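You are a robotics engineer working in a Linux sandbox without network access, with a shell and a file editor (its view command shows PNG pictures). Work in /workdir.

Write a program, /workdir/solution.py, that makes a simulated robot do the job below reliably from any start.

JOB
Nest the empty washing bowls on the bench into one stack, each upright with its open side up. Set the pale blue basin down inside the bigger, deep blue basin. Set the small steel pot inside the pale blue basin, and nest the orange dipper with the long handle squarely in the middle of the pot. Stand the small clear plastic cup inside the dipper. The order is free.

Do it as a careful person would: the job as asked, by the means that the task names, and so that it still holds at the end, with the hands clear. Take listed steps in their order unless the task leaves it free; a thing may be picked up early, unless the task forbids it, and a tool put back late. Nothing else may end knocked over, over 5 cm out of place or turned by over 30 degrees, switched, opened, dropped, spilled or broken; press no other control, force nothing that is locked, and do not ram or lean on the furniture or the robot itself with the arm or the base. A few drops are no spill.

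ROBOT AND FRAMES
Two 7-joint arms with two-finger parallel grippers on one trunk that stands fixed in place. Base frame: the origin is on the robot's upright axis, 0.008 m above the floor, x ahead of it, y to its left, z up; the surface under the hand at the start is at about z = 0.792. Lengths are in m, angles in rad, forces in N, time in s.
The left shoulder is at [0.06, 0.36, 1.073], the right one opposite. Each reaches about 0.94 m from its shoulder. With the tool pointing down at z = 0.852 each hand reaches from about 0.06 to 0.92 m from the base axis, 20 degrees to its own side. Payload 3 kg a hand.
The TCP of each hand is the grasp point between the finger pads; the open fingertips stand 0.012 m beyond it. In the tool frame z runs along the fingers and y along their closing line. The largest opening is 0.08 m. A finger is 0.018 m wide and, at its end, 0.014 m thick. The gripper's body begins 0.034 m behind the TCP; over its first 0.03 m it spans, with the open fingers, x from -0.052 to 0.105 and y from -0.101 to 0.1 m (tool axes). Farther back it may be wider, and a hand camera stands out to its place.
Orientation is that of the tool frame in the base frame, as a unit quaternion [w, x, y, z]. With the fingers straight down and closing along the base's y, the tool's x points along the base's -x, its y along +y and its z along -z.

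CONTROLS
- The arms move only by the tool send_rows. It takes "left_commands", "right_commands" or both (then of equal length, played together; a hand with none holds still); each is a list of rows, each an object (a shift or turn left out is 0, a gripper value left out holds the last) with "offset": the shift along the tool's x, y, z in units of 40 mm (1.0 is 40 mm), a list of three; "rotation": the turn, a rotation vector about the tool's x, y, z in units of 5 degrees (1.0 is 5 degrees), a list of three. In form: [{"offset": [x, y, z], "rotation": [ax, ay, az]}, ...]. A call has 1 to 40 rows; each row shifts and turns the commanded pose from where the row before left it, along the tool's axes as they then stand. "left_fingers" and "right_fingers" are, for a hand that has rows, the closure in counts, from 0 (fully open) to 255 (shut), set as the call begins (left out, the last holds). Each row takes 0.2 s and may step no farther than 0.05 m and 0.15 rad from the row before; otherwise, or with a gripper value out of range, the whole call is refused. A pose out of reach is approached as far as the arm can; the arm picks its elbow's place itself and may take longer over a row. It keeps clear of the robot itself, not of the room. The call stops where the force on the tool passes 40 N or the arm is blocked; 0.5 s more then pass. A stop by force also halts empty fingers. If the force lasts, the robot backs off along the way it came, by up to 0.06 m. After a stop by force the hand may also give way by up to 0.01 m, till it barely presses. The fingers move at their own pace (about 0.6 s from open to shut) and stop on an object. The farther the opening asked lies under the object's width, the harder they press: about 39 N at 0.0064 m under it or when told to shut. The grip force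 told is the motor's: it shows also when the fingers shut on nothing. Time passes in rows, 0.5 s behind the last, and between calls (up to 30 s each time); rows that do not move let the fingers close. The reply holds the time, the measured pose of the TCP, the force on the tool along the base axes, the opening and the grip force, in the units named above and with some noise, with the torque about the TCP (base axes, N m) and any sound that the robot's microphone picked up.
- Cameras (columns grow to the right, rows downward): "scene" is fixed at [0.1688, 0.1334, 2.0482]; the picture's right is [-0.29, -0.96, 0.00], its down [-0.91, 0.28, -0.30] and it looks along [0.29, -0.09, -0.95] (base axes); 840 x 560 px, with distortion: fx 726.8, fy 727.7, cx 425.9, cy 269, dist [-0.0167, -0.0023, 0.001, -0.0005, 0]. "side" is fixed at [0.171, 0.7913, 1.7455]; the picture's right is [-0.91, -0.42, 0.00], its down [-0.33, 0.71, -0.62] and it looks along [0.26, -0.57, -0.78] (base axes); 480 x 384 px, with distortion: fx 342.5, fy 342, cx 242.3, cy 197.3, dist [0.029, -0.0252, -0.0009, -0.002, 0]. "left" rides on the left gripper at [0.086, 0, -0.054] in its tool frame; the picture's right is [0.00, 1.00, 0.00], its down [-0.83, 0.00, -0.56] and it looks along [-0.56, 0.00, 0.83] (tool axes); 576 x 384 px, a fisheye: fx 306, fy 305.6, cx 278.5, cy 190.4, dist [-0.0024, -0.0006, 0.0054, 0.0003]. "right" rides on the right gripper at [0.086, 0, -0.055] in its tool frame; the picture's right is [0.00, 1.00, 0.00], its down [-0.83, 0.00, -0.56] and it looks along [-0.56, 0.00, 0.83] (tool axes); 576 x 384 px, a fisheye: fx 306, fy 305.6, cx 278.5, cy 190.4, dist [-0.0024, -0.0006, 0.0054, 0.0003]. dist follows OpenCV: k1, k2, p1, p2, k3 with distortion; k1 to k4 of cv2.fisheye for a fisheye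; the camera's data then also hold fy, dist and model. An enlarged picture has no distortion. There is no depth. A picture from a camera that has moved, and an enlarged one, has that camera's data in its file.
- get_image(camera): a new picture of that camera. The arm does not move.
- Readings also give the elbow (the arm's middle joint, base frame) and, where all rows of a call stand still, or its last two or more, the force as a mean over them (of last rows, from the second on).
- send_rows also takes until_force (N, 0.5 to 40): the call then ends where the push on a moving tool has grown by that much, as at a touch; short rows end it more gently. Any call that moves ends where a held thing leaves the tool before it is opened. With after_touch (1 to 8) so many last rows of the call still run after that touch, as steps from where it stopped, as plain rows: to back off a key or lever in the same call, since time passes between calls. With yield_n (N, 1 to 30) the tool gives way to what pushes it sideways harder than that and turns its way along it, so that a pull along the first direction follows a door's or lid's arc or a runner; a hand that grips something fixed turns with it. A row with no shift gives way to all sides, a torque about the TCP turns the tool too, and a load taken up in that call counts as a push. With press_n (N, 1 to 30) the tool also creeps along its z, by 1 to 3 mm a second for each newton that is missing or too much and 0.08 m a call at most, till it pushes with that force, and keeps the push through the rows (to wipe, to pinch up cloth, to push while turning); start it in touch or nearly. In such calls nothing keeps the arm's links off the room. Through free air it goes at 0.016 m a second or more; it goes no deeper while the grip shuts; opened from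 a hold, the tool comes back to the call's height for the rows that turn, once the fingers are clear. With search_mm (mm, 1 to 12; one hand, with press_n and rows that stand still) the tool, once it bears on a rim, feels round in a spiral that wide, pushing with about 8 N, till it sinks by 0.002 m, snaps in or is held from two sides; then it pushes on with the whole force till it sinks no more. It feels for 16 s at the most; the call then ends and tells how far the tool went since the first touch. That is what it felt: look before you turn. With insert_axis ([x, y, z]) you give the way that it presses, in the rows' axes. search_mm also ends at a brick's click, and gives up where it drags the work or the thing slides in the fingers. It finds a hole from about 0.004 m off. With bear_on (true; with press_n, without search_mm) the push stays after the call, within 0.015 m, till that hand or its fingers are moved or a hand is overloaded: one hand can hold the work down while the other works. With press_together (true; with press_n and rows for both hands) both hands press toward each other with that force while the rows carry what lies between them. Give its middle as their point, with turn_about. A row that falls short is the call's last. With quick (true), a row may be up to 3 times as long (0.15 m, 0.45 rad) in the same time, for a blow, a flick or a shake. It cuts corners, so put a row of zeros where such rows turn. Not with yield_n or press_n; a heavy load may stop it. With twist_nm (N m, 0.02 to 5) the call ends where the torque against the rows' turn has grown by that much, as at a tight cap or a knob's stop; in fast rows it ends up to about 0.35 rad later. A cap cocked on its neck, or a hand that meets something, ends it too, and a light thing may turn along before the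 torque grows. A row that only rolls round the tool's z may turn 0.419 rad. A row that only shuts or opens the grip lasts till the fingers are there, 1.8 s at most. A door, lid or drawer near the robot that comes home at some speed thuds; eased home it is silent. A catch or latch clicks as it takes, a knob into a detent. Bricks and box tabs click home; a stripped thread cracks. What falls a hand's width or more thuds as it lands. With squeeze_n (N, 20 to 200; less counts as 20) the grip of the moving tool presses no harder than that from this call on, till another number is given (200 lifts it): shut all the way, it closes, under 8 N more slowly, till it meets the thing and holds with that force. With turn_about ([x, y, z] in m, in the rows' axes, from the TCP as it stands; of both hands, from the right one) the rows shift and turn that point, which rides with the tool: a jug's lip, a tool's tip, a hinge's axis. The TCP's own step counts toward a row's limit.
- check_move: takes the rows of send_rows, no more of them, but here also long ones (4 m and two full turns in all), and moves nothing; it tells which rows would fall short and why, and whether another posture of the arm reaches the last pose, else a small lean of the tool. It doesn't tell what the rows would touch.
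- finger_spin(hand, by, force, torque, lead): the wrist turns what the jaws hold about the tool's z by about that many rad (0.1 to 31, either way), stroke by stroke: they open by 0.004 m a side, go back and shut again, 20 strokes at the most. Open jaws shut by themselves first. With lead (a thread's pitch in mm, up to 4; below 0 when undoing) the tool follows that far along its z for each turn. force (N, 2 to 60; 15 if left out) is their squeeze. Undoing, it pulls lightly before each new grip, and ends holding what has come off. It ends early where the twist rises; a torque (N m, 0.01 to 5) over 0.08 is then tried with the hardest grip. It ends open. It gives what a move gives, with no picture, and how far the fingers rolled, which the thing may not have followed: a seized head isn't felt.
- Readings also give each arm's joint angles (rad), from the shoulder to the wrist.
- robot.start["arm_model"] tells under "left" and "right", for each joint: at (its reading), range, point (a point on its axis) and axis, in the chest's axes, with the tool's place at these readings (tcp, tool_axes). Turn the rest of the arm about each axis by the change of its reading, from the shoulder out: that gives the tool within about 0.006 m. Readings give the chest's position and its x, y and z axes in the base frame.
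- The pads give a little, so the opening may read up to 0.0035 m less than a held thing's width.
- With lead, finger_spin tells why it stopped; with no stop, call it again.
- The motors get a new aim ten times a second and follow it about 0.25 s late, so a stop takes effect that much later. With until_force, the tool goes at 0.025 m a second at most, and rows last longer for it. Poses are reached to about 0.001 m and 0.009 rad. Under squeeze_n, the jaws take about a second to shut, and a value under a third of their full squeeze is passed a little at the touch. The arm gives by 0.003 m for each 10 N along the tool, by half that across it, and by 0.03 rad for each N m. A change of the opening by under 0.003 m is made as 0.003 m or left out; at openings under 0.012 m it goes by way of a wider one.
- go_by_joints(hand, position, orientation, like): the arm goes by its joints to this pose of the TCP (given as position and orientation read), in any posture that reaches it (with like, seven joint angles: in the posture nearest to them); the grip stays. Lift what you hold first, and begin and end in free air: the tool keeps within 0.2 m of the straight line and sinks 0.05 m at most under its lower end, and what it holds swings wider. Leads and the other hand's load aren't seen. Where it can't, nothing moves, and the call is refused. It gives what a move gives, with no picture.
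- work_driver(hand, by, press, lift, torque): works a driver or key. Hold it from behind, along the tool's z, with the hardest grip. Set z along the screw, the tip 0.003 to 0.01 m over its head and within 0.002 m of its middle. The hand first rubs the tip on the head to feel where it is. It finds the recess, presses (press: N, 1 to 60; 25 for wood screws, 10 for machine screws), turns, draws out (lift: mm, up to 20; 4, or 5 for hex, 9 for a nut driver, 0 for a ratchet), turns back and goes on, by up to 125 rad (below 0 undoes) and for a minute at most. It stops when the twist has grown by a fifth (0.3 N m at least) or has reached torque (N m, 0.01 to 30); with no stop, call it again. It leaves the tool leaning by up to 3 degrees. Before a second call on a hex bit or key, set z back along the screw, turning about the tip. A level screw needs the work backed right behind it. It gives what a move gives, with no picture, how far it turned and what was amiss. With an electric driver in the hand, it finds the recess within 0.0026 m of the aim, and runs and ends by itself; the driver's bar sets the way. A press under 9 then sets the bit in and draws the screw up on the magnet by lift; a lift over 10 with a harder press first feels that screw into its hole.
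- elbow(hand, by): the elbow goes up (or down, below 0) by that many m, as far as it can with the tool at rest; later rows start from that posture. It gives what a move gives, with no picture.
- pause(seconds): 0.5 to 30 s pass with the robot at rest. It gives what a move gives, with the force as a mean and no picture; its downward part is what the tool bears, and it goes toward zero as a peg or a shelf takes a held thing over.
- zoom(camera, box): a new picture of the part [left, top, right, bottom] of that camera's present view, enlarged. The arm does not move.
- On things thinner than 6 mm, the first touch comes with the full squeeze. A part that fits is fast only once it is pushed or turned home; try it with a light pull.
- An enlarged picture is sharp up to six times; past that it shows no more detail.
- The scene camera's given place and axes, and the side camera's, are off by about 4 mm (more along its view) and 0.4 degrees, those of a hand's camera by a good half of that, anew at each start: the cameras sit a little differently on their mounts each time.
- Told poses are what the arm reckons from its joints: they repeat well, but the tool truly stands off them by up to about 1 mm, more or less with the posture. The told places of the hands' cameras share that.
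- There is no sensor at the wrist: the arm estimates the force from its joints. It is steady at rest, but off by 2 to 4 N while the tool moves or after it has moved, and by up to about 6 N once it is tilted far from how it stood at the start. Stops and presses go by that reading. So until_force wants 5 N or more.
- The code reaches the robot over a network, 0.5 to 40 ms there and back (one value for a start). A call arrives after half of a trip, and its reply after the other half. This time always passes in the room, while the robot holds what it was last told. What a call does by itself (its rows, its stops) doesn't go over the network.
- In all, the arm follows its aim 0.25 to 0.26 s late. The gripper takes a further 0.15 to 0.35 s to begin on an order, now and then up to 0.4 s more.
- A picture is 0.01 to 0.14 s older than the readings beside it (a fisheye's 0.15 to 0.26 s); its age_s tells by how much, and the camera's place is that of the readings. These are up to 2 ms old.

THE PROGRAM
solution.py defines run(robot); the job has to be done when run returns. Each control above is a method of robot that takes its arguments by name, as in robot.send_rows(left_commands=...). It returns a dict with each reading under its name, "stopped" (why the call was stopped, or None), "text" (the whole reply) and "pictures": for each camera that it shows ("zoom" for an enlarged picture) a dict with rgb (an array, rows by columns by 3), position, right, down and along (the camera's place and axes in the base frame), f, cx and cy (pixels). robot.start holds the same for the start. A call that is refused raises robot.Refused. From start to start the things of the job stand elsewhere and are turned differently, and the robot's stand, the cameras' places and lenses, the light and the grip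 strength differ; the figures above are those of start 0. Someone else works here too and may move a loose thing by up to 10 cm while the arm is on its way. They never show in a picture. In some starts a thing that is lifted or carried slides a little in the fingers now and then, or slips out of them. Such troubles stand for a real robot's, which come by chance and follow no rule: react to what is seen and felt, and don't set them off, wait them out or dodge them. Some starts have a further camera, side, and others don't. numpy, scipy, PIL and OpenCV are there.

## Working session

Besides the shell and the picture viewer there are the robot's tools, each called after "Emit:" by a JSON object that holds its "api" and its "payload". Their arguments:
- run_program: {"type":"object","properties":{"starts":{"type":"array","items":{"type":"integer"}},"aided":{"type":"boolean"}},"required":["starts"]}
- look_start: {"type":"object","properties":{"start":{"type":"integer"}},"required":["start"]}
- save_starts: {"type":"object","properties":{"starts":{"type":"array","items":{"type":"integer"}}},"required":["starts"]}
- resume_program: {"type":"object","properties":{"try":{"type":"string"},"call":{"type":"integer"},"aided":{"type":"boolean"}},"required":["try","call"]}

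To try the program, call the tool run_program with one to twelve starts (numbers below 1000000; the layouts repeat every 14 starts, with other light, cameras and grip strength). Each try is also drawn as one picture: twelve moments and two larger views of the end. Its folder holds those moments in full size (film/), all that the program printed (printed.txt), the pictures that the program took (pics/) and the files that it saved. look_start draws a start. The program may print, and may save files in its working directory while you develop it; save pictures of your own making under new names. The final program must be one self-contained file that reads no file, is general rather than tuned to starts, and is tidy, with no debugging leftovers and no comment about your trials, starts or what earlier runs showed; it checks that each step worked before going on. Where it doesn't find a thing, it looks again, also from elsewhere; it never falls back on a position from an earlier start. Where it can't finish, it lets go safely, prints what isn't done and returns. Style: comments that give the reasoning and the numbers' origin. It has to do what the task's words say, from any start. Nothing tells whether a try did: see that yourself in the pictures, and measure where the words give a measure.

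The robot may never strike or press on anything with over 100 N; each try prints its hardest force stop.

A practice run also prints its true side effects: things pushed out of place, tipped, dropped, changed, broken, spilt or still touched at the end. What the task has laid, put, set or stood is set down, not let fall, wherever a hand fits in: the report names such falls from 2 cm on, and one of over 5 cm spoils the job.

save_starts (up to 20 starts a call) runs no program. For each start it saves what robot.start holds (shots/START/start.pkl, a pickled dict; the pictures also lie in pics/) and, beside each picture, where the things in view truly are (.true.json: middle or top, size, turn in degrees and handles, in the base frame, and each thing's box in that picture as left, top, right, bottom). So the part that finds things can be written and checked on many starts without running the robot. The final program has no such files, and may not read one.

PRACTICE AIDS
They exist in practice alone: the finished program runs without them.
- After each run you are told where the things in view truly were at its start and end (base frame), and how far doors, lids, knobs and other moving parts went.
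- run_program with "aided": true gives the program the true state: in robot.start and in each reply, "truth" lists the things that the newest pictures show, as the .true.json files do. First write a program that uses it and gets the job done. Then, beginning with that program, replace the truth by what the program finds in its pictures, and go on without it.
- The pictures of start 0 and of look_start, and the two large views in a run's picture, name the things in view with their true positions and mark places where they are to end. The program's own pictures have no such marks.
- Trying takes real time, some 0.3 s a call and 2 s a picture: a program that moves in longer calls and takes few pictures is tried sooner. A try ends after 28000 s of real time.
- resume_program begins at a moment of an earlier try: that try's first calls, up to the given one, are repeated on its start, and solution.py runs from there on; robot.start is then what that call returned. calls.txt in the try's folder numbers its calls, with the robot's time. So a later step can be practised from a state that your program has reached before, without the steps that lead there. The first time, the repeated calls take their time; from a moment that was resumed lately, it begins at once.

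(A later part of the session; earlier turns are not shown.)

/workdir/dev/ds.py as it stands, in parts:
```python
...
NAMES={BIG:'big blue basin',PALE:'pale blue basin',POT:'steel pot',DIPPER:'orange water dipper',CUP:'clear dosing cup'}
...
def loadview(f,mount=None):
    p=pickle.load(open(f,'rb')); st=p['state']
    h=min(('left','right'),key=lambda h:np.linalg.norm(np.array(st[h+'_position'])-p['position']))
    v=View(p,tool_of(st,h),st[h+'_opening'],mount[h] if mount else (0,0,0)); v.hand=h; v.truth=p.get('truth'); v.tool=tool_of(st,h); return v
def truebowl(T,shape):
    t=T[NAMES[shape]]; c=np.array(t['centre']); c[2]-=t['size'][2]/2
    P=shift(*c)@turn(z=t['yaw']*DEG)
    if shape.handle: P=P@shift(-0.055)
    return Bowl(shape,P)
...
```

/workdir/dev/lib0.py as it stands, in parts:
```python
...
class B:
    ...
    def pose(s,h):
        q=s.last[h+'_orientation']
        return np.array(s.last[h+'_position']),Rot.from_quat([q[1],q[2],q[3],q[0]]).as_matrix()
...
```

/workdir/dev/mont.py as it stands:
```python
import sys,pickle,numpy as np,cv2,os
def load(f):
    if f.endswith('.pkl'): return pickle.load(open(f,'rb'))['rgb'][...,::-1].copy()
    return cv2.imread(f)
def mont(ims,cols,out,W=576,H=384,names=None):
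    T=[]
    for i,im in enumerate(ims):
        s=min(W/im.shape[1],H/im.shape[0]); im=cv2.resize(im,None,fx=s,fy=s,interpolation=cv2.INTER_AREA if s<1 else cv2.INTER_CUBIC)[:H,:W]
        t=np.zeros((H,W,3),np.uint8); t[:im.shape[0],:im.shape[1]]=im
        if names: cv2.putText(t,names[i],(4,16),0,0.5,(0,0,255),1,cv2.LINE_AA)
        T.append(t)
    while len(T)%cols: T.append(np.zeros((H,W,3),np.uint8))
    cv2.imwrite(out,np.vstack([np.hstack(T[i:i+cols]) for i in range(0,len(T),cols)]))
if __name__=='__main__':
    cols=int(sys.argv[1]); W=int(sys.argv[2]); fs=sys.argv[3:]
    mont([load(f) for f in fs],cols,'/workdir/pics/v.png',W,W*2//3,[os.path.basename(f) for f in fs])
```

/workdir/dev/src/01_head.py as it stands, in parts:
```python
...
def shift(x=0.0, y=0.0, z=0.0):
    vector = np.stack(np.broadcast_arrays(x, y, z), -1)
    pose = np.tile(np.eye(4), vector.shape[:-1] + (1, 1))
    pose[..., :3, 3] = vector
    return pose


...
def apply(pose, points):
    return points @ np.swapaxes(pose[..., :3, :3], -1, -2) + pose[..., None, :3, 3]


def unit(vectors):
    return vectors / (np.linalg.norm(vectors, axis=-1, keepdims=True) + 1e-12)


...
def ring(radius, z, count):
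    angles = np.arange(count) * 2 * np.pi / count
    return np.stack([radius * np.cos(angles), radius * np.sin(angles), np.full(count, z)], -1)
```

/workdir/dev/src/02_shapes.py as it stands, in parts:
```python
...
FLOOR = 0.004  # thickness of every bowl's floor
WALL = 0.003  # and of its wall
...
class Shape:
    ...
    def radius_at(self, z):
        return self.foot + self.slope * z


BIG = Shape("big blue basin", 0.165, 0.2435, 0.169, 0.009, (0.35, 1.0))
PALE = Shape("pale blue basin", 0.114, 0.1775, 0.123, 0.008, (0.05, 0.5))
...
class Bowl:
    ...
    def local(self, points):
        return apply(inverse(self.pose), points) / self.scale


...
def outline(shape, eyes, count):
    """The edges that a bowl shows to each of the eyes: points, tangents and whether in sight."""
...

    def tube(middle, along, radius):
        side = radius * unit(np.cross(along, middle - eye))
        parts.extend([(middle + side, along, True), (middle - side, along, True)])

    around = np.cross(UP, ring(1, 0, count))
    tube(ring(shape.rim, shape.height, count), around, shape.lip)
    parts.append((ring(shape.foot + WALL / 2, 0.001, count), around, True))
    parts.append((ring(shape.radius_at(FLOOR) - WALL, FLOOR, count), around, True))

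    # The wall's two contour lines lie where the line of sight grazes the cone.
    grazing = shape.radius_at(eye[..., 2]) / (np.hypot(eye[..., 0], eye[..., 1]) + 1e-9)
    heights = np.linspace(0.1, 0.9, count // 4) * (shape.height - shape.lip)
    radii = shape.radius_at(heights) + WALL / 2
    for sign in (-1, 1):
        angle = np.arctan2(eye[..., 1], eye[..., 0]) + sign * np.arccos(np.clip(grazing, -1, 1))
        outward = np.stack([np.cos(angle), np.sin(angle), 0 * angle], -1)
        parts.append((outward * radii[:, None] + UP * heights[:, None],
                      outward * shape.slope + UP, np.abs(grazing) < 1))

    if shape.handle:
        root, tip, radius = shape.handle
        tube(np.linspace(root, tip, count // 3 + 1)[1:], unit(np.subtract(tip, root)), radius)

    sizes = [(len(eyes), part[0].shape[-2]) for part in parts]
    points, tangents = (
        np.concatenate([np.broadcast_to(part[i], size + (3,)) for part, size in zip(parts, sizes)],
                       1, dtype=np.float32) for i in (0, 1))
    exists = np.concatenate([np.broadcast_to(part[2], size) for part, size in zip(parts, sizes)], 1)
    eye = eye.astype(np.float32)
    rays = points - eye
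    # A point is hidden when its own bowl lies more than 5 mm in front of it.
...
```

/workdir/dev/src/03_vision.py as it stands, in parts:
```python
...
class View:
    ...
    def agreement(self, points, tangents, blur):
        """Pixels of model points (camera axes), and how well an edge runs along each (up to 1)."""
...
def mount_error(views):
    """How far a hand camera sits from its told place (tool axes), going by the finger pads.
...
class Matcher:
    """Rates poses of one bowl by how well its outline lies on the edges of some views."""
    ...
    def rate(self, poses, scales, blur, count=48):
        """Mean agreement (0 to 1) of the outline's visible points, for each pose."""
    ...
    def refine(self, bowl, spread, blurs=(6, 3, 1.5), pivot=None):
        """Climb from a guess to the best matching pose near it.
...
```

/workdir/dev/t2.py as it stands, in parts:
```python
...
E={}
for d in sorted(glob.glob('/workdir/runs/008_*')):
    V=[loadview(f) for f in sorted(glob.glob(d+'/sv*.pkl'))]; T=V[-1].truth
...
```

View /workdir/start0/pics/000_scene.png

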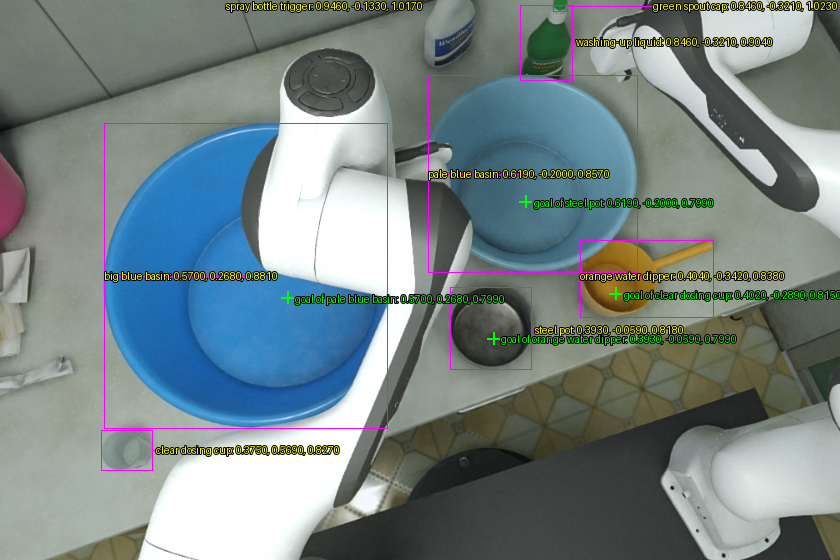

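```bash
cd /workdir && ls runs/006_start2 runs/006_start2/* | head -80; cat runs/006_start2/log.txt | cut -c1-220 | head -120; python - <<'E'
import pickle
s=pickle.load(open('shots/0/start.pkl','rb'))
print(s.keys()); print(s['arm_model'])
E
cat shots/0/pics/*scene.true.json | head -c 3000
```

```text
runs/006_start2/calls.txt
runs/006_start2/cup_after.pkl
runs/006_start2/cup_held.pkl
runs/006_start2/cup_hover.pkl
runs/006_start2/dipper_after.pkl
runs/006_start2/dipper_held.pkl
runs/006_start2/dipper_hover.pkl
runs/006_start2/film.png
runs/006_start2/log.txt
runs/006_start2/pale_held.pkl
runs/006_start2/pale_hover.pkl
runs/006_start2/pot_after.pkl
runs/006_start2/pot_held.pkl
runs/006_start2/pot_hover.pkl
runs/006_start2/printed.txt
runs/006_start2/solution.py

runs/006_start2:
calls.txt
cup_after.pkl
cup_held.pkl
cup_hover.pkl
dipper_after.pkl
dipper_held.pkl
dipper_hover.pkl
film
film.png
log.txt
pale_held.pkl
pale_hover.pkl
pics
pot_after.pkl
pot_held.pkl
pot_hover.pkl
printed.txt
solution.py

runs/006_start2/film:
00_0s.png
01_14s.png
02_21s.png
03_32s.png
04_44s.png
05_50s.png
06_62s.png
07_68s.png
08_80s.png
09_93s.png
10_99s.png
11_108s.png

runs/006_start2/pics:
000_left.json
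000_left.png
000_right.json
000_right.png
000_scene.json
000_scene.png
000_side.json
000_side.png
004_left.json
004_left.png
009_left.json
009_left.png
025_right.json
025_right.png
030_right.json
030_right.png
039_right.json
039_right.png
042_right.json
042_right.png
047_right.json
047_right.png
056_right.json
056_right.png
060_left.json
060_left.png
065_left.json
065_left.png
 r [ 0.349 -0.6    1.2  ] err [-1.   0.4  0.2] 0.3 F [0.9, 1.1, 0.2] T [-0.2, 0.14, -0.08] op 0.08 0.1   t 2.6
 l [ 0.472 -0.161  0.949] err [ 0.7  0.1 -0.1] 0.2 F [1.8, 0.3, 1.1] T [0.17, 0.19, -0.2] op 0.045 0.1   t 8.0
 l [ 0.493 -0.172  0.905] err [-0.  -0.2 -0.3] 0.2 F [1.0, 0.8, 0.1] T [-0.26, 0.03, -0.15] op 0.045 0.0   t 9.3
grip left [0.4924, -0.1722, 0.9059] 0.0036 33.8 F [1.6, 0.5, 2.7] T [-0.21, -0.1, -0.44] None t 11.3
   TRUE pale blue basin [0.643, -0.235, 0.866] -82.0 2 [0.791, 0.941]
 l [ 0.492 -0.17   1.115] err [-0.5  1.1 -0.6] 0.5 F [0.7, -0.6, -1.9] T [0.16, 0.39, -0.22] op 0.0042 34.3   t 14.0
   TRUE pale blue basin [0.642, -0.23, 1.065] -81.0 1 [0.995, 1.136]
[-0.15988073 -0.01009153 -0.116     ] 3.6116669131291195
 l [0.457 0.346 1.114] err [0.4 1.3 0.5] 0.5 F [1.0, -0.1, -0.8] T [0.37, 0.2, -0.14] op 0.0042 34.1   t 18.5
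   TRUE pale blue basin [0.569, 0.229, 1.066] -106.0 1 [0.997, 1.135]
 l [0.474 0.324 0.994] err [-0.8 -1.1  0.1] 0.3 F [0.5, 0.8, -1.6] T [-0.02, 0.27, -0.18] op 0.0042 34.0   t 20.6
   TRUE pale blue basin [0.574, 0.221, 0.905] -108.0 16 [0.772, 1.038]
   TRUE big blue basin [0.573, 0.222, 0.885] -85.0 0 [0.796, 0.974]
 l [0.474 0.326 0.966] err [0.1 0.3 1.7] 0.9 F [0.3, -0.1, 2.6] T [-0.36, -0.32, -0.01] op 0.0044 33.9   t 23.3
   TRUE pale blue basin [0.579, 0.219, 0.886] -107.0 12 [0.768, 1.005]
   TRUE big blue basin [0.573, 0.222, 0.885] -85.0 0 [0.796, 0.974]
phi8 l [0.467 0.333 0.95 ] err [-0.1  0.3  2.4] 1.6 F [-0.8, 1.0, 5.3] T [-0.86, -0.86, -0.24] op 0.0114 21.4   t 25.2
   TRUE pale blue basin [0.574, 0.224, 0.882] -107.0 10 [0.775, 0.99]
   TRUE big blue basin [0.573, 0.222, 0.885] -85.0 0 [0.796, 0.974]
phi5 l [0.464 0.337 0.936] err [0.3 0.2 2.4] 2.4 F [-0.4, 0.6, 5.6] T [-0.98, -0.84, -0.1] op 0.0172 21.6   t 26.3
   TRUE pale blue basin [0.572, 0.227, 0.878] -106.0 7 [0.782, 0.974]
   TRUE big blue basin [0.573, 0.222, 0.885] -85.0 0 [0.796, 0.974]
phi3 l [0.462 0.34  0.926] err [1.  0.2 2.6] 2.6 F [0.8, -0.1, 4.8] T [-1.29, -1.06, -0.4] op 0.0226 22.2   t 27.9
   TRUE pale blue basin [0.57, 0.229, 0.875] -106.0 5 [0.786, 0.965]
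   TRUE big blue basin [0.573, 0.222, 0.885] -85.0 0 [0.796, 0.974]
phi1 l [0.459 0.342 0.917] err [ 1.1 -0.6  2.7] 3.7 F [-1.0, 1.3, 6.1] T [-1.72, -1.39, -0.32] op 0.0304 21.8   t 29.3
   TRUE pale blue basin [0.568, 0.231, 0.873] -106.0 4 [0.789, 0.957]
   TRUE big blue basin [0.573, 0.222, 0.885] -85.0 0 [0.796, 0.974]
grip left [0.4581, 0.3426, 0.9145] 0.0424 0.1 F [-0.5, 0.9, -0.4] T [-0.36, -0.2, -0.43] None t 30.7
   TRUE pale blue basin [0.568, 0.232, 0.871] -106.0 3 [0.792, 0.951]
   TRUE big blue basin [0.573, 0.222, 0.885] -85.0 0 [0.796, 0.974]
 l [0.457 0.344 1.114] err [-0.8  1.1  0.3] 0.5 F [0.2, 1.4, 0.2] T [-0.09, -0.13, -0.17] op 0.0424 0.0   t 32.2
   TRUE pale blue basin [0.568, 0.231, 0.866] -106.0 0 [0.8, 0.931]
   TRUE big blue basin [0.573, 0.222, 0.885] -85.0 0 [0.796, 0.974]
 l [0.349 0.599 1.201] err [-0.6 -0.7  1.3] 0.3 F [0.3, -0.1, 0.0] T [-0.21, -0.25, -0.14] op 0.0424 0.2   t 34.3
 r [ 0.438 -0.185  0.89 ] err [-0.3 -0.7 -0.4] 0.3 F [0.2, 0.7, -0.6] T [-0.06, 0.24, 0.08] op 0.0348 0.0   t 38.2
 r [ 0.436 -0.177  0.841] err [ 0.2  0.3 -0.2] 0.3 F [0.8, -1.2, 1.3] T [0.13, 0.08, 0.16] op 0.0348 0.1   t 39.6
grip right [0.4364, -0.1767, 0.8408] 0.0046 34.1 F [1.7, -1.3, 0.6] T [0.35, 0.18, 0.06] None t 41.3
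   TRUE steel pot [0.413, -0.118, 0.822] -83.0 0 [0.796, 0.849]
 r [ 0.435 -0.177  1.052] err [-1.   0.2  0.9] 0.7 F [0.2, 0.1, -4.1] T [-0.06, 0.09, 0.01] op 0.0044 34.4   t 44.0
   TRUE steel pot [0.412, -0.119, 1.031] -83.0 2 [1.002, 1.06]
 r [0.549 0.208 1.053] err [-2.1  0.4  2. ] 0.5 F [-0.4, -0.2, -3.0] T [-0.04, -0.02, -0.02] op 0.0044 34.0   t 47.4
   TRUE steel pot [0.589, 0.257, 1.03] -144.0 4 [0.998, 1.062]
 r [0.551 0.208 0.869] err [-0.5 -0.   0.7] 0.2 F [1.3, -1.6, -1.2] T [0.02, 0.21, 0.09] op 0.0044 34.5   t 49.9
   TRUE steel pot [0.591, 0.256, 0.846] -144.0 4 [0.814, 0.879]
 r [0.552 0.208 0.847] err [ 0.7 -0.   8.7] 0.3 F [0.4, 0.0, 0.1] T [-0.03, 0.12, 0.05] op 0.0036 33.9 stopped in row 10 (right hand): the force on the tool changed by as much as was asked; the commanded pose now lies on
   TRUE steel pot [0.593, 0.257, 0.83] -144.0 0 [0.804, 0.856]
grip right [0.5522, 0.2081, 0.8476] 0.0296 0.1 F [0.6, -0.4, 1.0] T [0.06, 0.06, 0.11] None t 54.2
   TRUE steel pot [0.593, 0.257, 0.83] -144.0 0 [0.804, 0.856]
target [0.58915961 0.25500564 0.8045    ]
 r [0.551 0.208 0.887] err [-0.7  0.  -0.7] 0.2 F [-0.7, -0.8, -0.2] T [0.27, -0.1, -0.06] op 0.0296 0.0   t 55.6
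 r [0.553 0.209 1.047] err [0.5 0.9 0. ] 0.5 F [1.7, 0.2, 0.3] T [-0.02, 0.22, 0.11] op 0.0296 0.1   t 57.1
   TRUE steel pot [0.593, 0.257, 0.83] -144.0 0 [0.804, 0.856]
 r [ 0.472 -0.398  0.925] err [-1.8 -1.   0.4] 0.2 F [0.0, -0.4, 0.6] T [0.16, 0.1, 0.18] op 0.0296 0.1   t 61.7
 r [ 0.47  -0.391  0.875] err [0.2 0.7 0.3] 0.2 F [0.0, 0.2, 1.3] T [-0.02, 0.0, -0.03] op 0.0296 0.0   t 63.0
grip right [0.4701, -0.3906, 0.8762] 0.0038 34.2 F [-0.7, -1.4, 3.2] T [0.34, 0.33, 0.07] None t 64.9
   TRUE orange water dipper [0.439, -0.394, 0.844] -90.0 1 [0.796, 0.892]
 r [ 0.469 -0.391  1.084] err [-1.3  0.8 -1.4] 0.6 F [0.0, -0.4, -2.3] T [0.09, 0.01, 0.04] op 0.0036 34.3   t 67.7
   TRUE orange water dipper [0.438, -0.395, 1.051] -90.0 3 [0.997, 1.104]
 r [0.577 0.198 1.087] err [-0.8  0.2  2.2] 0.2 F [-1.2, -0.7, -1.5] T [0.08, -0.09, -0.02] op 0.0028 34.0   t 72.2
   TRUE orange water dipper [0.552, 0.22, 1.055] -140.0 3 [1.003, 1.106]
 r [0.578 0.198 0.902] err [ 0.5  0.1 -0.5] 0.4 F [-1.6, -0.9, -0.5] T [0.16, -0.04, -0.01] op 0.0028 34.2   t 74.8
   TRUE orange water dipper [0.554, 0.221, 0.87] -140.0 2 [0.819, 0.921]
 r [0.578 0.199 0.889] err [ 1.   0.5 16.3] 0.9 F [-0.6, -0.7, 0.6] T [0.13, -0.16, 0.01] op 0.0028 34.2 stopped in row 8 (right hand): the force on the tool changed by as much as was asked; the commanded pose now lies o
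   TRUE orange water dipper [0.555, 0.221, 0.857] -140.0 1 [0.808, 0.906]
grip right [0.5774, 0.1983, 0.8887] 0.0248 0.1 F [0.9, -0.3, 0.7] T [0.09, 0.17, 0.11] None t 78.5
   TRUE orange water dipper [0.554, 0.221, 0.854] -140.0 0 [0.808, 0.901]
target [0.593 0.257 0.808]
 r [0.579 0.199 0.929] err [ 0.2 -0.1 -0.1] 0.5 F [0.4, -1.1, -0.9] T [0.14, 0.07, 0.07] op 0.0248 0.0   t 80.0
 r [0.579 0.198 1.089] err [ 0.6 -0.9  0.1] 0.2 F [0.3, 0.2, 0.3] T [0.02, 0.17, 0.07] op 0.0248 0.0   t 81.5
   TRUE steel pot [0.593, 0.257, 0.83] -144.0 0 [0.804, 0.856]
   TRUE orange water dipper [0.554, 0.221, 0.854] -140.0 0 [0.808, 0.901]
 r [ 0.349 -0.499  1.196] err [-1.3  0.9 -4.5] 0.5 F [0.2, 0.4, -0.3] T [-0.11, 0.03, 0.02] op 0.0248 0.0   t 86.7
 l [0.471 0.654 0.914] err [-0.3  0.1  0.3] 0.2 F [-0.3, -0.3, 0.6] T [-0.21, 0.04, -0.09] op 0.08 0.0   t 89.3
 l [0.472 0.653 0.863] err [ 1.1 -0.8 -0.8] 0.3 F [0.6, -0.2, 0.9] T [-0.23, 0.01, -0.26] op 0.08 0.0   t 90.7
grip left [0.4719, 0.6534, 0.863] 0.06 18.8 F [0.4, 0.3, 0.7] T [-0.36, -0.01, -0.26] None t 92.8
   TRUE clear dosing cup [0.471, 0.654, 0.831] 90.0 0 [0.796, 0.866]
 l [0.47  0.653 1.075] err [-0.9 -0.9  1.3] 0.3 F [1.8, 0.6, 0.4] T [-0.22, 0.23, -0.08] op 0.06 19.0   t 95.5
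   TRUE clear dosing cup [0.469, 0.653, 1.043] 89.0 0 [1.008, 1.079]
 l [0.598 0.258 1.072] err [ 0.4  0.4 -2.4] 0.4 F [1.0, 0.4, 0.1] T [-0.15, 0.13, -0.37] op 0.06 18.9   t 98.9
   TRUE clear dosing cup [0.598, 0.258, 1.04] 89.0 0 [1.004, 1.075]
 l [0.598 0.258 0.893] err [ 0.2  0.4 -0.3] 0.4 F [0.8, 0.7, -0.2] T [-0.11, 0.16, -0.1] op 0.06 19.4   t 101.2
   TRUE clear dosing cup [0.598, 0.257, 0.86] 89.0 0 [0.825, 0.896]
 l [0.599 0.257 0.88 ] err [ 0.9  0.  16.6] 0.1 F [1.4, 1.1, 1.7] T [-0.25, 0.08, -0.28] op 0.06 19.4 stopped in row 7 (left hand): the force on the tool changed by as much as was asked; the commanded pose now lies on th
   TRUE clear dosing cup [0.598, 0.257, 0.847] 89.0 0 [0.812, 0.883]
grip left [0.599, 0.2574, 0.8796] 0.067 0.1 F [1.2, 1.1, 1.3] T [-0.25, 0.12, -0.3] None t 104.8
   TRUE clear dosing cup [0.598, 0.257, 0.847] 89.0 0 [0.812, 0.882]
target [0.59613244 0.25635332 0.812     ]
 l [0.598 0.257 0.919] err [-0.7 -0.2 -0.3] 0.0 F [1.2, 0.1, 0.1] T [-0.23, -0.05, -0.37] op 0.067 0.2   t 106.3
 l [0.599 0.258 1.08 ] err [0.4 0.4 0.6] 0.1 F [0.9, 0.6, 0.3] T [-0.22, 0.01, -0.4] op 0.067 0.1   t 107.8
   TRUE steel pot [0.593, 0.257, 0.83] -144.0 0 [0.804, 0.856]
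   TRUE clear dosing cup [0.598, 0.257, 0.847] 89.0 0 [0.812, 0.882]
dict_keys(['stopped', 'text', 'clock', 'left_position', 'left_orientation', 'left_wrist_force', 'left_torque', 'left_opening', 'left_grasp_force', 'left_joint angles', 'left_elbow', 'right_position', 'right_orientation', 'right_wrist_force', 'right_torque', 'right_opening', 'right_grasp_force', 'right_joint angles', 'right_elbow', 'chest position', 'chest axes', 'pictures', 'arm_model'])
{'left': {'at': [0.38467, -0.22026, 0.13823, 1.76854, 0.02967, 1.59087, 0.52028], 'range': [[-2.86234, 2.86234], [-1.72788, 1.72788], [-2.86234, 2.86234], [0.10472, 3.03687], [-2.86234, 2.86234], [-0.57596, 3.12414], [-3.64774, 2.07694]], 'point': [[0.06, 0.36, 0.0], [0.06, 0.36, 0.0], [-0.004, 0.3859, 0.3084], [0.0656, 0.3455, 0.3262], [0.3961, 0.1533, 0.4165], [0.3961, 0.1533, 0.4165], [0.4725, 0.1096, 0.3096]], 'axis': [[0.0, 0.0, -1.0], [0.3752, 0.927, 0.0], [0.2026, -0.082, -0.9758], [0.4962, 0.8677, 0.0301], [-0.8676, 0.4969, -0.0205], [0.497, 0.8678, 0.0005], [-0.0006, -0.0002, 1.0]], 'slides': [False, False, False, False, False, False, False], 'tcp': [0.4726, 0.1096, 0.2096], 'tool_axes': [[-1.0, -0.0002, -0.0006], [-0.0002, 1.0, 0.0002], [0.0006, 0.0002, -1.0]]}, 'right': {'at': [0.04049, -0.08168, 0.0185, 1.80834, 0.00157, 1.41389, 0.05882], 'range': [[-2.86234, 2.86234], [-1.72788, 1.72788], [-2.86234, 2.86234], [0.10472, 3.03687], [-2.86234, 2.86234], [-0.57596, 3.12414], [-3.64774, 2.07694]], 'point': [[0.06, -0.36, 0.0], [0.06, -0.36, 0.0], [0.0342, -0.361, 0.3149], [0.1163, -0.3562, 0.3217], [0.5078, -0.333, 0.3436], [0.5078, -0.333, 0.3436], [0.5958, -0.3278, 0.2367]], 'axis': [[0.0, 0.0, 1.0], [-0.0406, 0.9992, 0.0], [-0.0815, -0.0033, 0.9967], [-0.059, 0.9983, -0.0015], [0.9862, 0.058, -0.1552], [-0.0587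, 0.9983, 0.0001], [0.0011, 0.0002, -1.0]], 'slides': [False, False, False, False, False, False, False], 'tcp': [0.5959, -0.3278, 0.1367], 'tool_axes': [[-1.0, 0.0, -0.0011], [0.0, 1.0, 0.0002], [0.0011, 0.0002, -1.0]]}}
{"time_s": 0.0, "things": [{"name": "pale blue basin", "centre": [0.619, -0.2, 0.857], "size": [0.371, 0.371, 0.131], "yaw": -88.0, "tilt": 0, "foot_top_z": [0.792, 0.923], "box": [428, 75, 637, 272]}, {"name": "big blue basin", "centre": [0.57, 0.268, 0.881], "size": [0.505, 0.505, 0.178], "yaw": -88.0, "tilt": 0, "foot_top_z": [0.792, 0.97], "box": [104, 123, 387, 428]}, {"name": "steel pot", "centre": [0.393, -0.059, 0.818], "size": [0.138, 0.135, 0.052], "yaw": -88.0, "tilt": 0, "foot_top_z": [0.792, 0.844], "box": [450, 287, 531, 369]}, {"name": "orange water dipper", "centre": [0.404, -0.342, 0.838], "size": [0.235, 0.125, 0.092], "yaw": -88.0, "tilt": 0, "foot_top_z": [0.792, 0.884], "box": [580, 240, 713, 317]}, {"name": "clear dosing cup", "centre": [0.375, 0.569, 0.827], "size": [0.062, 0.06, 0.07], "yaw": 25.0, "tilt": 0, "foot_top_z": [0.792, 0.862], "box": [101, 430, 152, 470]}, {"name": "green spout cap", "centre": [0.846, -0.321, 1.023], "size": [0.021, 0.021, 0.012], "yaw": -98.0, "tilt": 0, "foot_top_z": [1.017, 1.029], "box": [553, -4, 567, 11]}, {"name": "washing-up liquid", "centre": [0.846, -0.321, 0.904], "size": [0.078, 0.05, 0.225], "yaw": -98.0, "tilt": 0, "foot_top_z": [0.792, 1.017], "box": [520, 5, 572, 80]}, {"name": "spray bottle trigger", "centre": [0.946, -0.133, 1.017], "handles": [[0.943, -0.127, 1.012]], "moves": "turns", "axis": [-0.93, -0.38, 0.0], "pivot": [0.947, -0.137, 1.04], "now": -0.0, "shut_open": [0.0, 20.0], "box": [429, -20, 440, -2]}]}
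```

```bash
cd /workdir/dev && nproc && ls ../runs/002_start0/*.pkl ../runs/005_start0/*.pkl | xargs -n1 basename | tr '\n' ' ' && cat > t4.py <<'E'
from ds import *
from scipy.optimize import minimize
sets=[]
for d in sorted(glob.glob('/workdir/runs/008_*')+glob.glob('/workdir/runs/006_*')+glob.glob('/workdir/runs/002_*')+glob.glob('/workdir/runs/005_*')):
    fs=[f for f in sorted(glob.glob(d+'/*.pkl')) if not any(k in f for k in('held','_over','_low'))]
    fs=[f for f in fs if pickle.load(open(f,'rb')).get('model')=='fisheye']
    V=[loadview(f) for f in fs]
    M={h:mount_error([v for v in V if v.hand==h]) if any(v.hand==h for v in V) else None for h in('left','right')}
    sets+= [loadview(f,M) for f in fs]
print(len(sets))
for sh in ORDER:
    items=[]
    for v in sets:
        T=v.truth
        if not all(n in T for n in NAMES.values()): continue
        if any(T[n]['tilt']>0 for n in NAMES.values()): continue
        b=truebowl(T,sh); m=Matcher(sh,[v],[truebowl(T,s) for s in ORDER if s is not sh])
        if m.rate(b.pose[None],1.,4)[0]>0.3: items.append((m,b))
    def mk(x):
        x=x/1000
        s=replace(sh,foot=sh.foot+x[0],rim=sh.rim+x[1],height=sh.height+x[2],lip=max(sh.lip+x[3],1e-4))
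        if sh.handle:
            r,t,ra=sh.handle; s=replace(s,handle=((r[0],0,r[2]+x[4]),(t[0],0,t[2]+x[5]),ra+x[6]))
        return s
    def f(x,blur):
        s=mk(x); tot=0
        for m,b in items:
            m.shape=s; P=b.pose@shift(x[7]/1000) if sh.handle else b.pose
            tot+=m.rate(P[None],1.,blur)[0]
        return -tot/len(items)
    x=np.zeros(8 if sh.handle else 4); f0=f(x,1.5)
    for blur in(3,1.5):
        x=minimize(f,x,args=(blur,),method='Nelder-Mead',options=dict(initial_simplex=np.vstack([x,x+np.eye(len(x))*1.5]),maxfev=60*len(x),xatol=.1,fatol=1e-4)).x
    print(sh.name,len(items),round(f0,3),round(f(x,1.5),3),np.round(x,1),mk(x))
E
time python t4.py
```

```text
2
big_rim.pkl big_top.pkl cup_56.pkl cup_hover.pkl cup_top.pkl cup_topz.pkl dip_45.pkl dip_top.pkl pale_15.pkl pale_15z.pkl pale_56.pkl pale_top.pkl pot_50.pkl pot_top.pkl s0.pkl s1.pkl cup_after.pkl cup_held.pkl cup_hover.pkl cup_low.pkl cup_over.pkl dipper_after.pkl dipper_held.pkl dipper_hover.pkl dipper_low.pkl dipper_over.pkl pale_held.pkl pale_hover.pkl pale_over.pkl pot_after.pkl pot_held.pkl pot_hover.pkl pot_low.pkl pot_over.pkl 111
big blue basin 88 -0.301 -0.417 [  2.8   5.7   0.  -18.7] Shape(name='big blue basin', foot=np.float64(0.16776294947926854), rim=np.float64(0.24921940273618873), height=np.float64(0.16902003629750675), lip=0.0001, blueness=(0.35, 1.0), handle=None, clear=False)
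pale blue basin 70 -0.413 -0.541 [ -1.    5.4   0.6 -13.9] Shape(name='pale blue basin', foot=np.float64(0.11303217512590573), rim=np.float64(0.18290517741770515), height=np.float64(0.12355743613261706), lip=0.0001, blueness=(0.05, 0.5), handle=None, clear=False)
steel pot 79 -0.475 -0.528 [ 1.4  1.9 -0.1 -3.6] Shape(name='steel pot', foot=np.float64(0.06493665739141971), rim=np.float64(0.06785075769055743), height=np.float64(0.04991451141816677), lip=0.0001, blueness=(-0.35, 0.35), handle=None, clear=False)
orange dipper 70 -0.442 -0.526 [-0.3  1.6  1.8 -5.3  3.  -1.   0.1  2.1] Shape(name='orange dipper', foot=np.float64(0.04824707769879714), rim=np.float64(0.06261942172333394), height=np.float64(0.08575189915723509), lip=0.0001, blueness=(-1.0, -0.3), handle=((0.061, 0, np.float64(0.07497870932721304)), (0.1725, 0, np.float64(0.08203839943441688)), np.float64(0.009105897313770484)), clear=False)
clear cup 39 -0.486 -0.513 [ 0.1  0.6  1.1 -1.6] Shape(name='clear cup', foot=np.float64(0.022062747944365912), rim=np.float64(0.030632856054104023), height=np.float64(0.07010585423154116), lip=0.0001, blueness=(-1.0, 1.0), handle=None, clear=True)
real	0m48.002s
user	0m46.905s
sys	0m1.523s
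```

```bash
cd /workdir/dev && cat > t5.py <<'E'
from ds import *
sets=[]
for d in sorted(glob.glob('/workdir/runs/008_*')+glob.glob('/workdir/runs/006_*')+glob.glob('/workdir/runs/002_*')+glob.glob('/workdir/runs/005_*')):
    fs=[f for f in sorted(glob.glob(d+'/*.pkl')) if not any(k in f for k in('held','_over','_low'))]
    fs=[f for f in fs if pickle.load(open(f,'rb')).get('model')=='fisheye']
    V=[loadview(f) for f in fs]
    M={h:mount_error([v for v in V if v.hand==h]) if any(v.hand==h for v in V) else None for h in('left','right')}
    sets+= [loadview(f,M) for f in fs]
for sh in ORDER:
    n=48; offs=np.arange(-6,6.1,.5)
    names=['tube+','tube-','foot','floor','cont']+(['h+','h-'] if sh.handle else [])
    idx=[range(0,n),range(n,2*n),range(2*n,3*n),range(3*n,4*n),range(4*n,4*n+n//2)]+([range(4*n+n//2,4*n+n//2+16),range(4*n+n//2+16,4*n+n//2+32)] if sh.handle else [])
    S=np.zeros((len(idx),len(offs))); N=np.zeros(len(idx))
    for v in sets:
        T=v.truth
        if not all(k in T for k in NAMES.values()): continue
        if any(T[k]['tilt']>0 for k in NAMES.values()): continue
        b=truebowl(T,sh)
        if sh.handle: b=replace(b,pose=b.pose@shift(.002))
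        if np.linalg.norm(b.middle-v.eye)>(0.6 if sh.rim>.1 else 0.33): continue
        m=Matcher(sh,[v],[truebowl(T,s) for s in ORDER if s is not sh])
        if m.rate(b.pose[None],1.,4)[0]<0.3: continue
        b=m.refine(b,np.array([.002,.002,0,0,0,.01 if sh.handle else 0,0]),(3,1.5))
        P,Tn,vis=outline(sh,b.local(v.eye[None]),n); P,Tn,vis=P[0],Tn[0],vis[0]
        e=b.local(v.eye[None])[0]
        nrm=unit(np.cross(Tn,P-e))
        rad_=unit(P*[1,1,0])
        nrm[n:2*n]*=-1; nrm[2*n:4*n+n//2]=rad_[2*n:4*n+n//2]
        if sh.handle: nrm[-16:]*=-1
        for j,o in enumerate(offs):
            W=(apply(b.pose,P+nrm*o/1000)-v.eye)@v.axes.T
            u,w,a=v.agreement(W[None],(Tn@b.pose[:3,:3].T@v.axes.T)[None],1.0)
            ok=vis&(np.linalg.norm(W,axis=1)<cv2.remap(m.views[0][1],u,w,cv2.INTER_NEAREST)[0]+.012)
            for k,I in enumerate(idx):
                I=list(I); S[k,j]+=(a[0]*ok)[I].sum(); N[k]+=ok[I].sum()/len(offs)
    print(sh.name)
    for k in range(len(idx)):
        s=S[k]/(N[k]+1e-9); print(f'  {names[k]:6s} n={N[k]:5.0f} best {offs[s.argmax()]:5.1f} ',' '.join(f'{int(x*100):3d}' for x in s))
E
time python t5.py
```

```text
big blue basin
  tube+  n= 1137 best  -1.0   28  28  29  29  30  30  31  33  34  36  37  37  35  32  29  26  22  19  17  16  16  16  17  18  18
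  tube-  n= 1107 best  -2.0   38  38  37  37  36  36  37  38  38  38  37  35  32  28  23  18  13  10   7   5   4   3   3   3   3
  foot   n= 1203 best   1.0   17  17  19  21  24  27  31  36  40  43  47  49  50  51  51  51  50  48  47  46  45  44  43  43  42
  floor  n= 1083 best   3.0   15  15  15  16  17  19  20  23  26  29  33  37  41  44  47  49  50  51  51  51  50  49  48  47  46
  cont   n=  161 best   0.0   16  19  22  25  30  34  39  43  47  50  52  53  53  51  48  44  39  34  28  23  18  14  10   7   5
pale blue basin
  tube+  n= 1902 best  -3.0   28  29  31  33  34  35  36  36  35  32  29  26  23  20  18  16  15  15  15  15  15  15  15  15  14
  tube-  n= 1769 best  -3.0   35  40  44  49  53  55  56  55  52  48  42  37  30  22  16  11   7   6   5   4   4   5   5   5   6
  foot   n= 1727 best  -1.0   23  26  30  34  39  43  48  52  55  58  58  57  54  49  44  38  33  30  28  27  26  25  25  25  25
  floor  n= 1708 best   0.0   15  16  19  22  26  30  35  40  45  51  56  60  62  62  59  55  50  43  38  33  29  27  26  25  24
  cont   n=  104 best   0.0   29  31  33  34  34  35  36  38  39  42  43  44  44  43  40  35  28  21  15   8   3   0  -1  -2  -2
steel pot
  tube+  n= 1341 best  -4.5   26  39  52  60  58  47  35  29  28  30  31  31  30  28  26  25  24  23  22  21  20  18  17  16  15
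  tube-  n= 1323 best   0.0   25  26  28  30  32  32  31  29  29  34  45  57  61  55  42  29  19  12   9   8   8   9  10  11  13
  foot   n= 1032 best  -1.0   28  26  24  23  23  25  27  31  36  40  42  42  40  37  33  31  29  28  27  26  26  25  25  23  22
  floor  n=  893 best   1.5   23  26  30  32  33  32  29  26  24  25  28  33  40  46  50  52  51  47  43  38  34  31  29  28  28
  cont   n=  380 best   0.0   29  25  24  24  23  21  20  19  21  29  45  61  66  55  35  19  12  11  12  14  15  15  13  12  12
orange dipper
  tube+  n= 1164 best  -3.5   20  32  46  57  65  67  60  45  33  26  22  17  12   9   9   9   9   9   9   9   9   8   7   6   6
  tube-  n= 1168 best   0.5    9   9   9   9   9   9  12  17  21  26  33  45  60  67  65  57  45  32  20  12   7   5   5   5   6
  foot   n=  974 best  -1.0   14  15  18  21  25  30  35  40  44  48  50  48  44  38  30  25  23  23  21  20  19  18  18  18  17
  floor  n=  955 best   1.0   15  14  13  12  11  11  12  14  18  23  29  37  45  51  54  54  51  45  38  31  25  21  20  20  21
  cont   n=  459 best   0.0   17  18  19  20  21  24  27  30  32  37  46  55  55  46  33  23  17  12   9   5   2   0  -2  -3  -3
  h+     n=  367 best   0.0   13   6   4   5   5   5   6   8  10  18  32  52  68  68  54  35  16   4   0   0   0   0   1   1   3
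  h-     n=  340 best   0.0   38  28  19  10   6   4   4   6  10  19  35  59  78  72  44  21   7   0  -1  -3  -4  -4  -4  -5  -5
clear cup
  tube+  n=  805 best  -2.0    7   6   6   8  15  27  44  60  67  62  55  46  27  12   4   1   0   0   1   1   1   1   2   2   2
  tube-  n=  800 best   0.0    1   1   1   0   0   1   4  12  28  46  55  63  68  60  44  27  15   8   6   6   7   7   7   7   7
  foot   n=  793 best   0.0   15  16  17  21  28  35  40  43  45  49  55  63  64  58  45  31  20  14  10   7   4   3   2   2   2
  floor  n=  796 best   2.0    5   6   6   5   6   8  11  15  20  27  32  36  38  41  43  47  49  48  47  43  40  38  36  31  24
  cont   n=  378 best  -0.5   14  17  22  30  37  42  43  39  37  46  66  81  81  64  43  30  19  12   7   5   5   5   6   6   7
real	0m31.121s
user	0m29.719s
sys	0m1.694s
```

```bash
cd /workdir/dev && python - <<'E'
s=open('src/02_shapes.py').read()
old=s[s.index('    def tube('):s.index('    # The wall\'s two contour')]
new='''    def tube_edge(middle, along, radius):
        parts.append((middle + radius * unit(np.cross(middle - eye, along)), along, True))

    # The rim's inner edge is left out: it has the bowl's own colour on both sides.
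    around = np.cross(UP, ring(1, 0, count))
    tube_edge(ring(shape.rim, shape.height, count), around, shape.lip)
    parts.append((ring(shape.foot + WALL / 2, 0.001, count), around, True))
    parts.append((ring(shape.radius_at(FLOOR) - WALL / 2, FLOOR, count), around, True))

'''
s=s.replace(old,new)
s=s.replace('''        tube(np.linspace(root, tip, count // 3 + 1)[1:], unit(np.subtract(tip, root)), radius)
''','''        for side in (-radius, radius):
            tube_edge(np.linspace(root, tip, count // 3 + 1)[1:], unit(np.subtract(tip, root)), side)
''')
open('src/02_shapes.py','w').write(s)
E
time python t4.py | sed 's/np.float64//g'
```

```text
111
big blue basin 81 -0.334 -0.422 [ 2.8 -8.5 -4.2  4.2] Shape(name='big blue basin', foot=(0.1677571658848479), rim=(0.23497788686200305), height=(0.1648042398352342), lip=(0.013212199862314715), blueness=(0.35, 1.0), handle=None, clear=False)
pale blue basin 70 -0.413 -0.515 [-1.5 -0.8 -1.8 -2. ] Shape(name='pale blue basin', foot=(0.11253265395538979), rim=(0.17667042880043468), height=(0.1211542113154552), lip=(0.005965574060621776), blueness=(0.05, 0.5), handle=None, clear=False)
steel pot 78 -0.482 -0.506 [ 0.4  0.7 -0.1 -0.9] Shape(name='steel pot', foot=(0.06394929214114153), rim=(0.06672361426417583), height=(0.04987137107099241), lip=(0.0013124950077235203), blueness=(-0.35, 0.35), handle=None, clear=False)
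orange dipper 70 -0.464 -0.503 [-0.5  0.7  1.  -0.3  3.1 -1.3  0.   2.1] Shape(name='orange dipper', foot=(0.048023512677694134), rim=(0.06171157406040928), height=(0.08496684781618262), lip=(0.0011828668872431594), blueness=(-1.0, -0.3), handle=((0.061, 0, (0.075127991713308)), (0.1725, 0, (0.08172746654704208)), (0.009049964092642625)), clear=False)
clear cup 38 -0.509 -0.516 [-0.3 -0.5  0.9  0. ] Shape(name='clear cup', foot=(0.02171782235333738), rim=(0.029531264648772797), height=(0.0699496649452193), lip=(0.0010203513958646365), blueness=(-1.0, 1.0), handle=None, clear=True)
real	0m48.562s
user	0m47.788s
sys	0m1.152s
```

```bash
cd /workdir/dev && python - <<'E'
s=open('src/02_shapes.py').read()
a=s.index('BIG = Shape'); b=s.index('ORDER =')
s=s[:a]+'''BIG = Shape("big blue basin", 0.167, 0.240, 0.168, 0.009, (0.35, 1.0))
PALE = Shape("pale blue basin", 0.113, 0.177, 0.122, 0.006, (0.05, 0.5))
POT = Shape("steel pot", 0.064, 0.0665, 0.050, 0.0017, (-0.35, 0.35))
DIPPER = Shape("orange dipper", 0.048, 0.0615, 0.0845, 0.0015, (-1.0, -0.3),
               handle=((0.061, 0, 0.075), (0.170, 0, 0.082), 0.009))
CUP = Shape("clear cup", 0.0218, 0.0297, 0.0695, 0.001, (-1.0, 1.0), clear=True)
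'''+s[b:]
open('src/02_shapes.py','w').write(s)
s=open('ds.py').read().replace('-0.055','-0.053'); open('ds.py','w').write(s)
import json,glob,numpy as np
for k in range(14):
    T={}
    for f in glob.glob(f'../shots/{k}/pics/*.true.json'):
        for t in json.load(open(f))['things']: T[t['name']]=t
    print(k,'; '.join(f"{n[:12]} {t['centre'][0]:.2f},{t['centre'][1]:.2f}"+(f" y{t['yaw']:.0f}" if 'dipper' in n else '')+('' if any(w in n for w in('basin','pot','dipper','dosing')) else f" h{t['size'][2]:.2f}") for n,t in sorted(T.items()) if 'size' in t and 'cap' not in n))
E
python mont.py 4 480 ../shots/{0,1,2,3,4,5,6,7,8,9,10,11,12,13}/pics/*scene.png
```

```text
0 big blue bas 0.57,0.27; clear dosing 0.38,0.57; orange water 0.40,-0.34 y-88; pale blue ba 0.62,-0.20; steel pot 0.39,-0.06; washing-up l 0.85,-0.32 h0.23
1 big blue bas 0.74,0.19; clear dosing 0.64,0.56; orange water 0.42,-0.44 y-95; pale blue ba 0.65,-0.33; steel pot 0.45,-0.16
2 big blue bas 0.57,0.22; clear dosing 0.47,0.65; conditioner  0.87,0.34 h0.20; orange water 0.44,-0.40 y-85; pale blue ba 0.65,-0.24; steel pot 0.41,-0.11; toilet roll 0.93,0.07 h0.10
3 big blue bas 0.53,0.37; clear dosing 0.30,0.79; orange water 0.44,-0.29 y-86; pale blue ba 0.65,-0.14; steel pot 0.42,-0.01
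4 big blue bas 0.60,0.26; clear dosing 0.49,0.72; orange water 0.37,-0.54 y-136; pale blue ba 0.60,-0.21; steel pot 0.39,-0.05
5 big blue bas 0.61,0.15; clear dosing 0.56,0.48; orange water 0.36,-0.43 y-96; pale blue ba 0.59,-0.32; steel pot 0.39,-0.15
6 big blue bas 0.56,0.29; clear dosing 0.43,0.76; conditioner  0.86,0.26 h0.19; cream cleane 0.85,0.48 h0.20; orange water 0.41,-0.33 y-86; pale blue ba 0.62,-0.18; steel pot 0.39,-0.04
7 big blue bas 0.59,0.15; clear dosing 0.53,0.50; orange water 0.43,-0.46 y-87; pale blue ba 0.64,-0.32; steel pot 0.41,-0.18
8 big blue bas 0.57,0.25; clear dosing 0.49,0.67; orange water 0.39,-0.35 y-88; pale blue ba 0.61,-0.21; steel pot 0.39,-0.07
9 big blue bas 0.59,0.26; clear dosing 0.43,0.68; conditioner  0.89,0.19 h0.20; orange water 0.39,-0.34 y-91; pale blue ba 0.61,-0.21; steel pot 0.33,-0.07
10 big blue bas 0.54,0.35; body wash bo 0.89,-0.21 h0.18; clear dosing 0.33,0.71; conditioner  0.85,0.28 h0.19; cream cleane 0.84,0.41 h0.22; orange water 0.39,-0.26 y-86; pale blue ba 0.60,-0.12; steel pot 0.37,0.02; washing-up l 0.83,-0.23 h0.23
11 big blue bas 0.64,0.28; body wash bo 0.93,-0.33 h0.18; clear dosing 0.58,0.65; orange water 0.43,-0.31 y-92; pale blue ba 0.66,-0.19; steel pot 0.44,-0.03
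12 big blue bas 0.58,0.30; clear dosing 0.47,0.62; conditioner  0.88,0.23 h0.18; orange water 0.39,-0.30 y-89; pale blue ba 0.61,-0.17; steel pot 0.39,-0.02; washing-up l 0.84,-0.30 h0.23
13 big blue bas 0.60,0.26; clear dosing 0.43,0.69; orange water 0.47,-0.50 y-21; pale blue ba 0.59,-0.22; steel pot 0.39,-0.05
```

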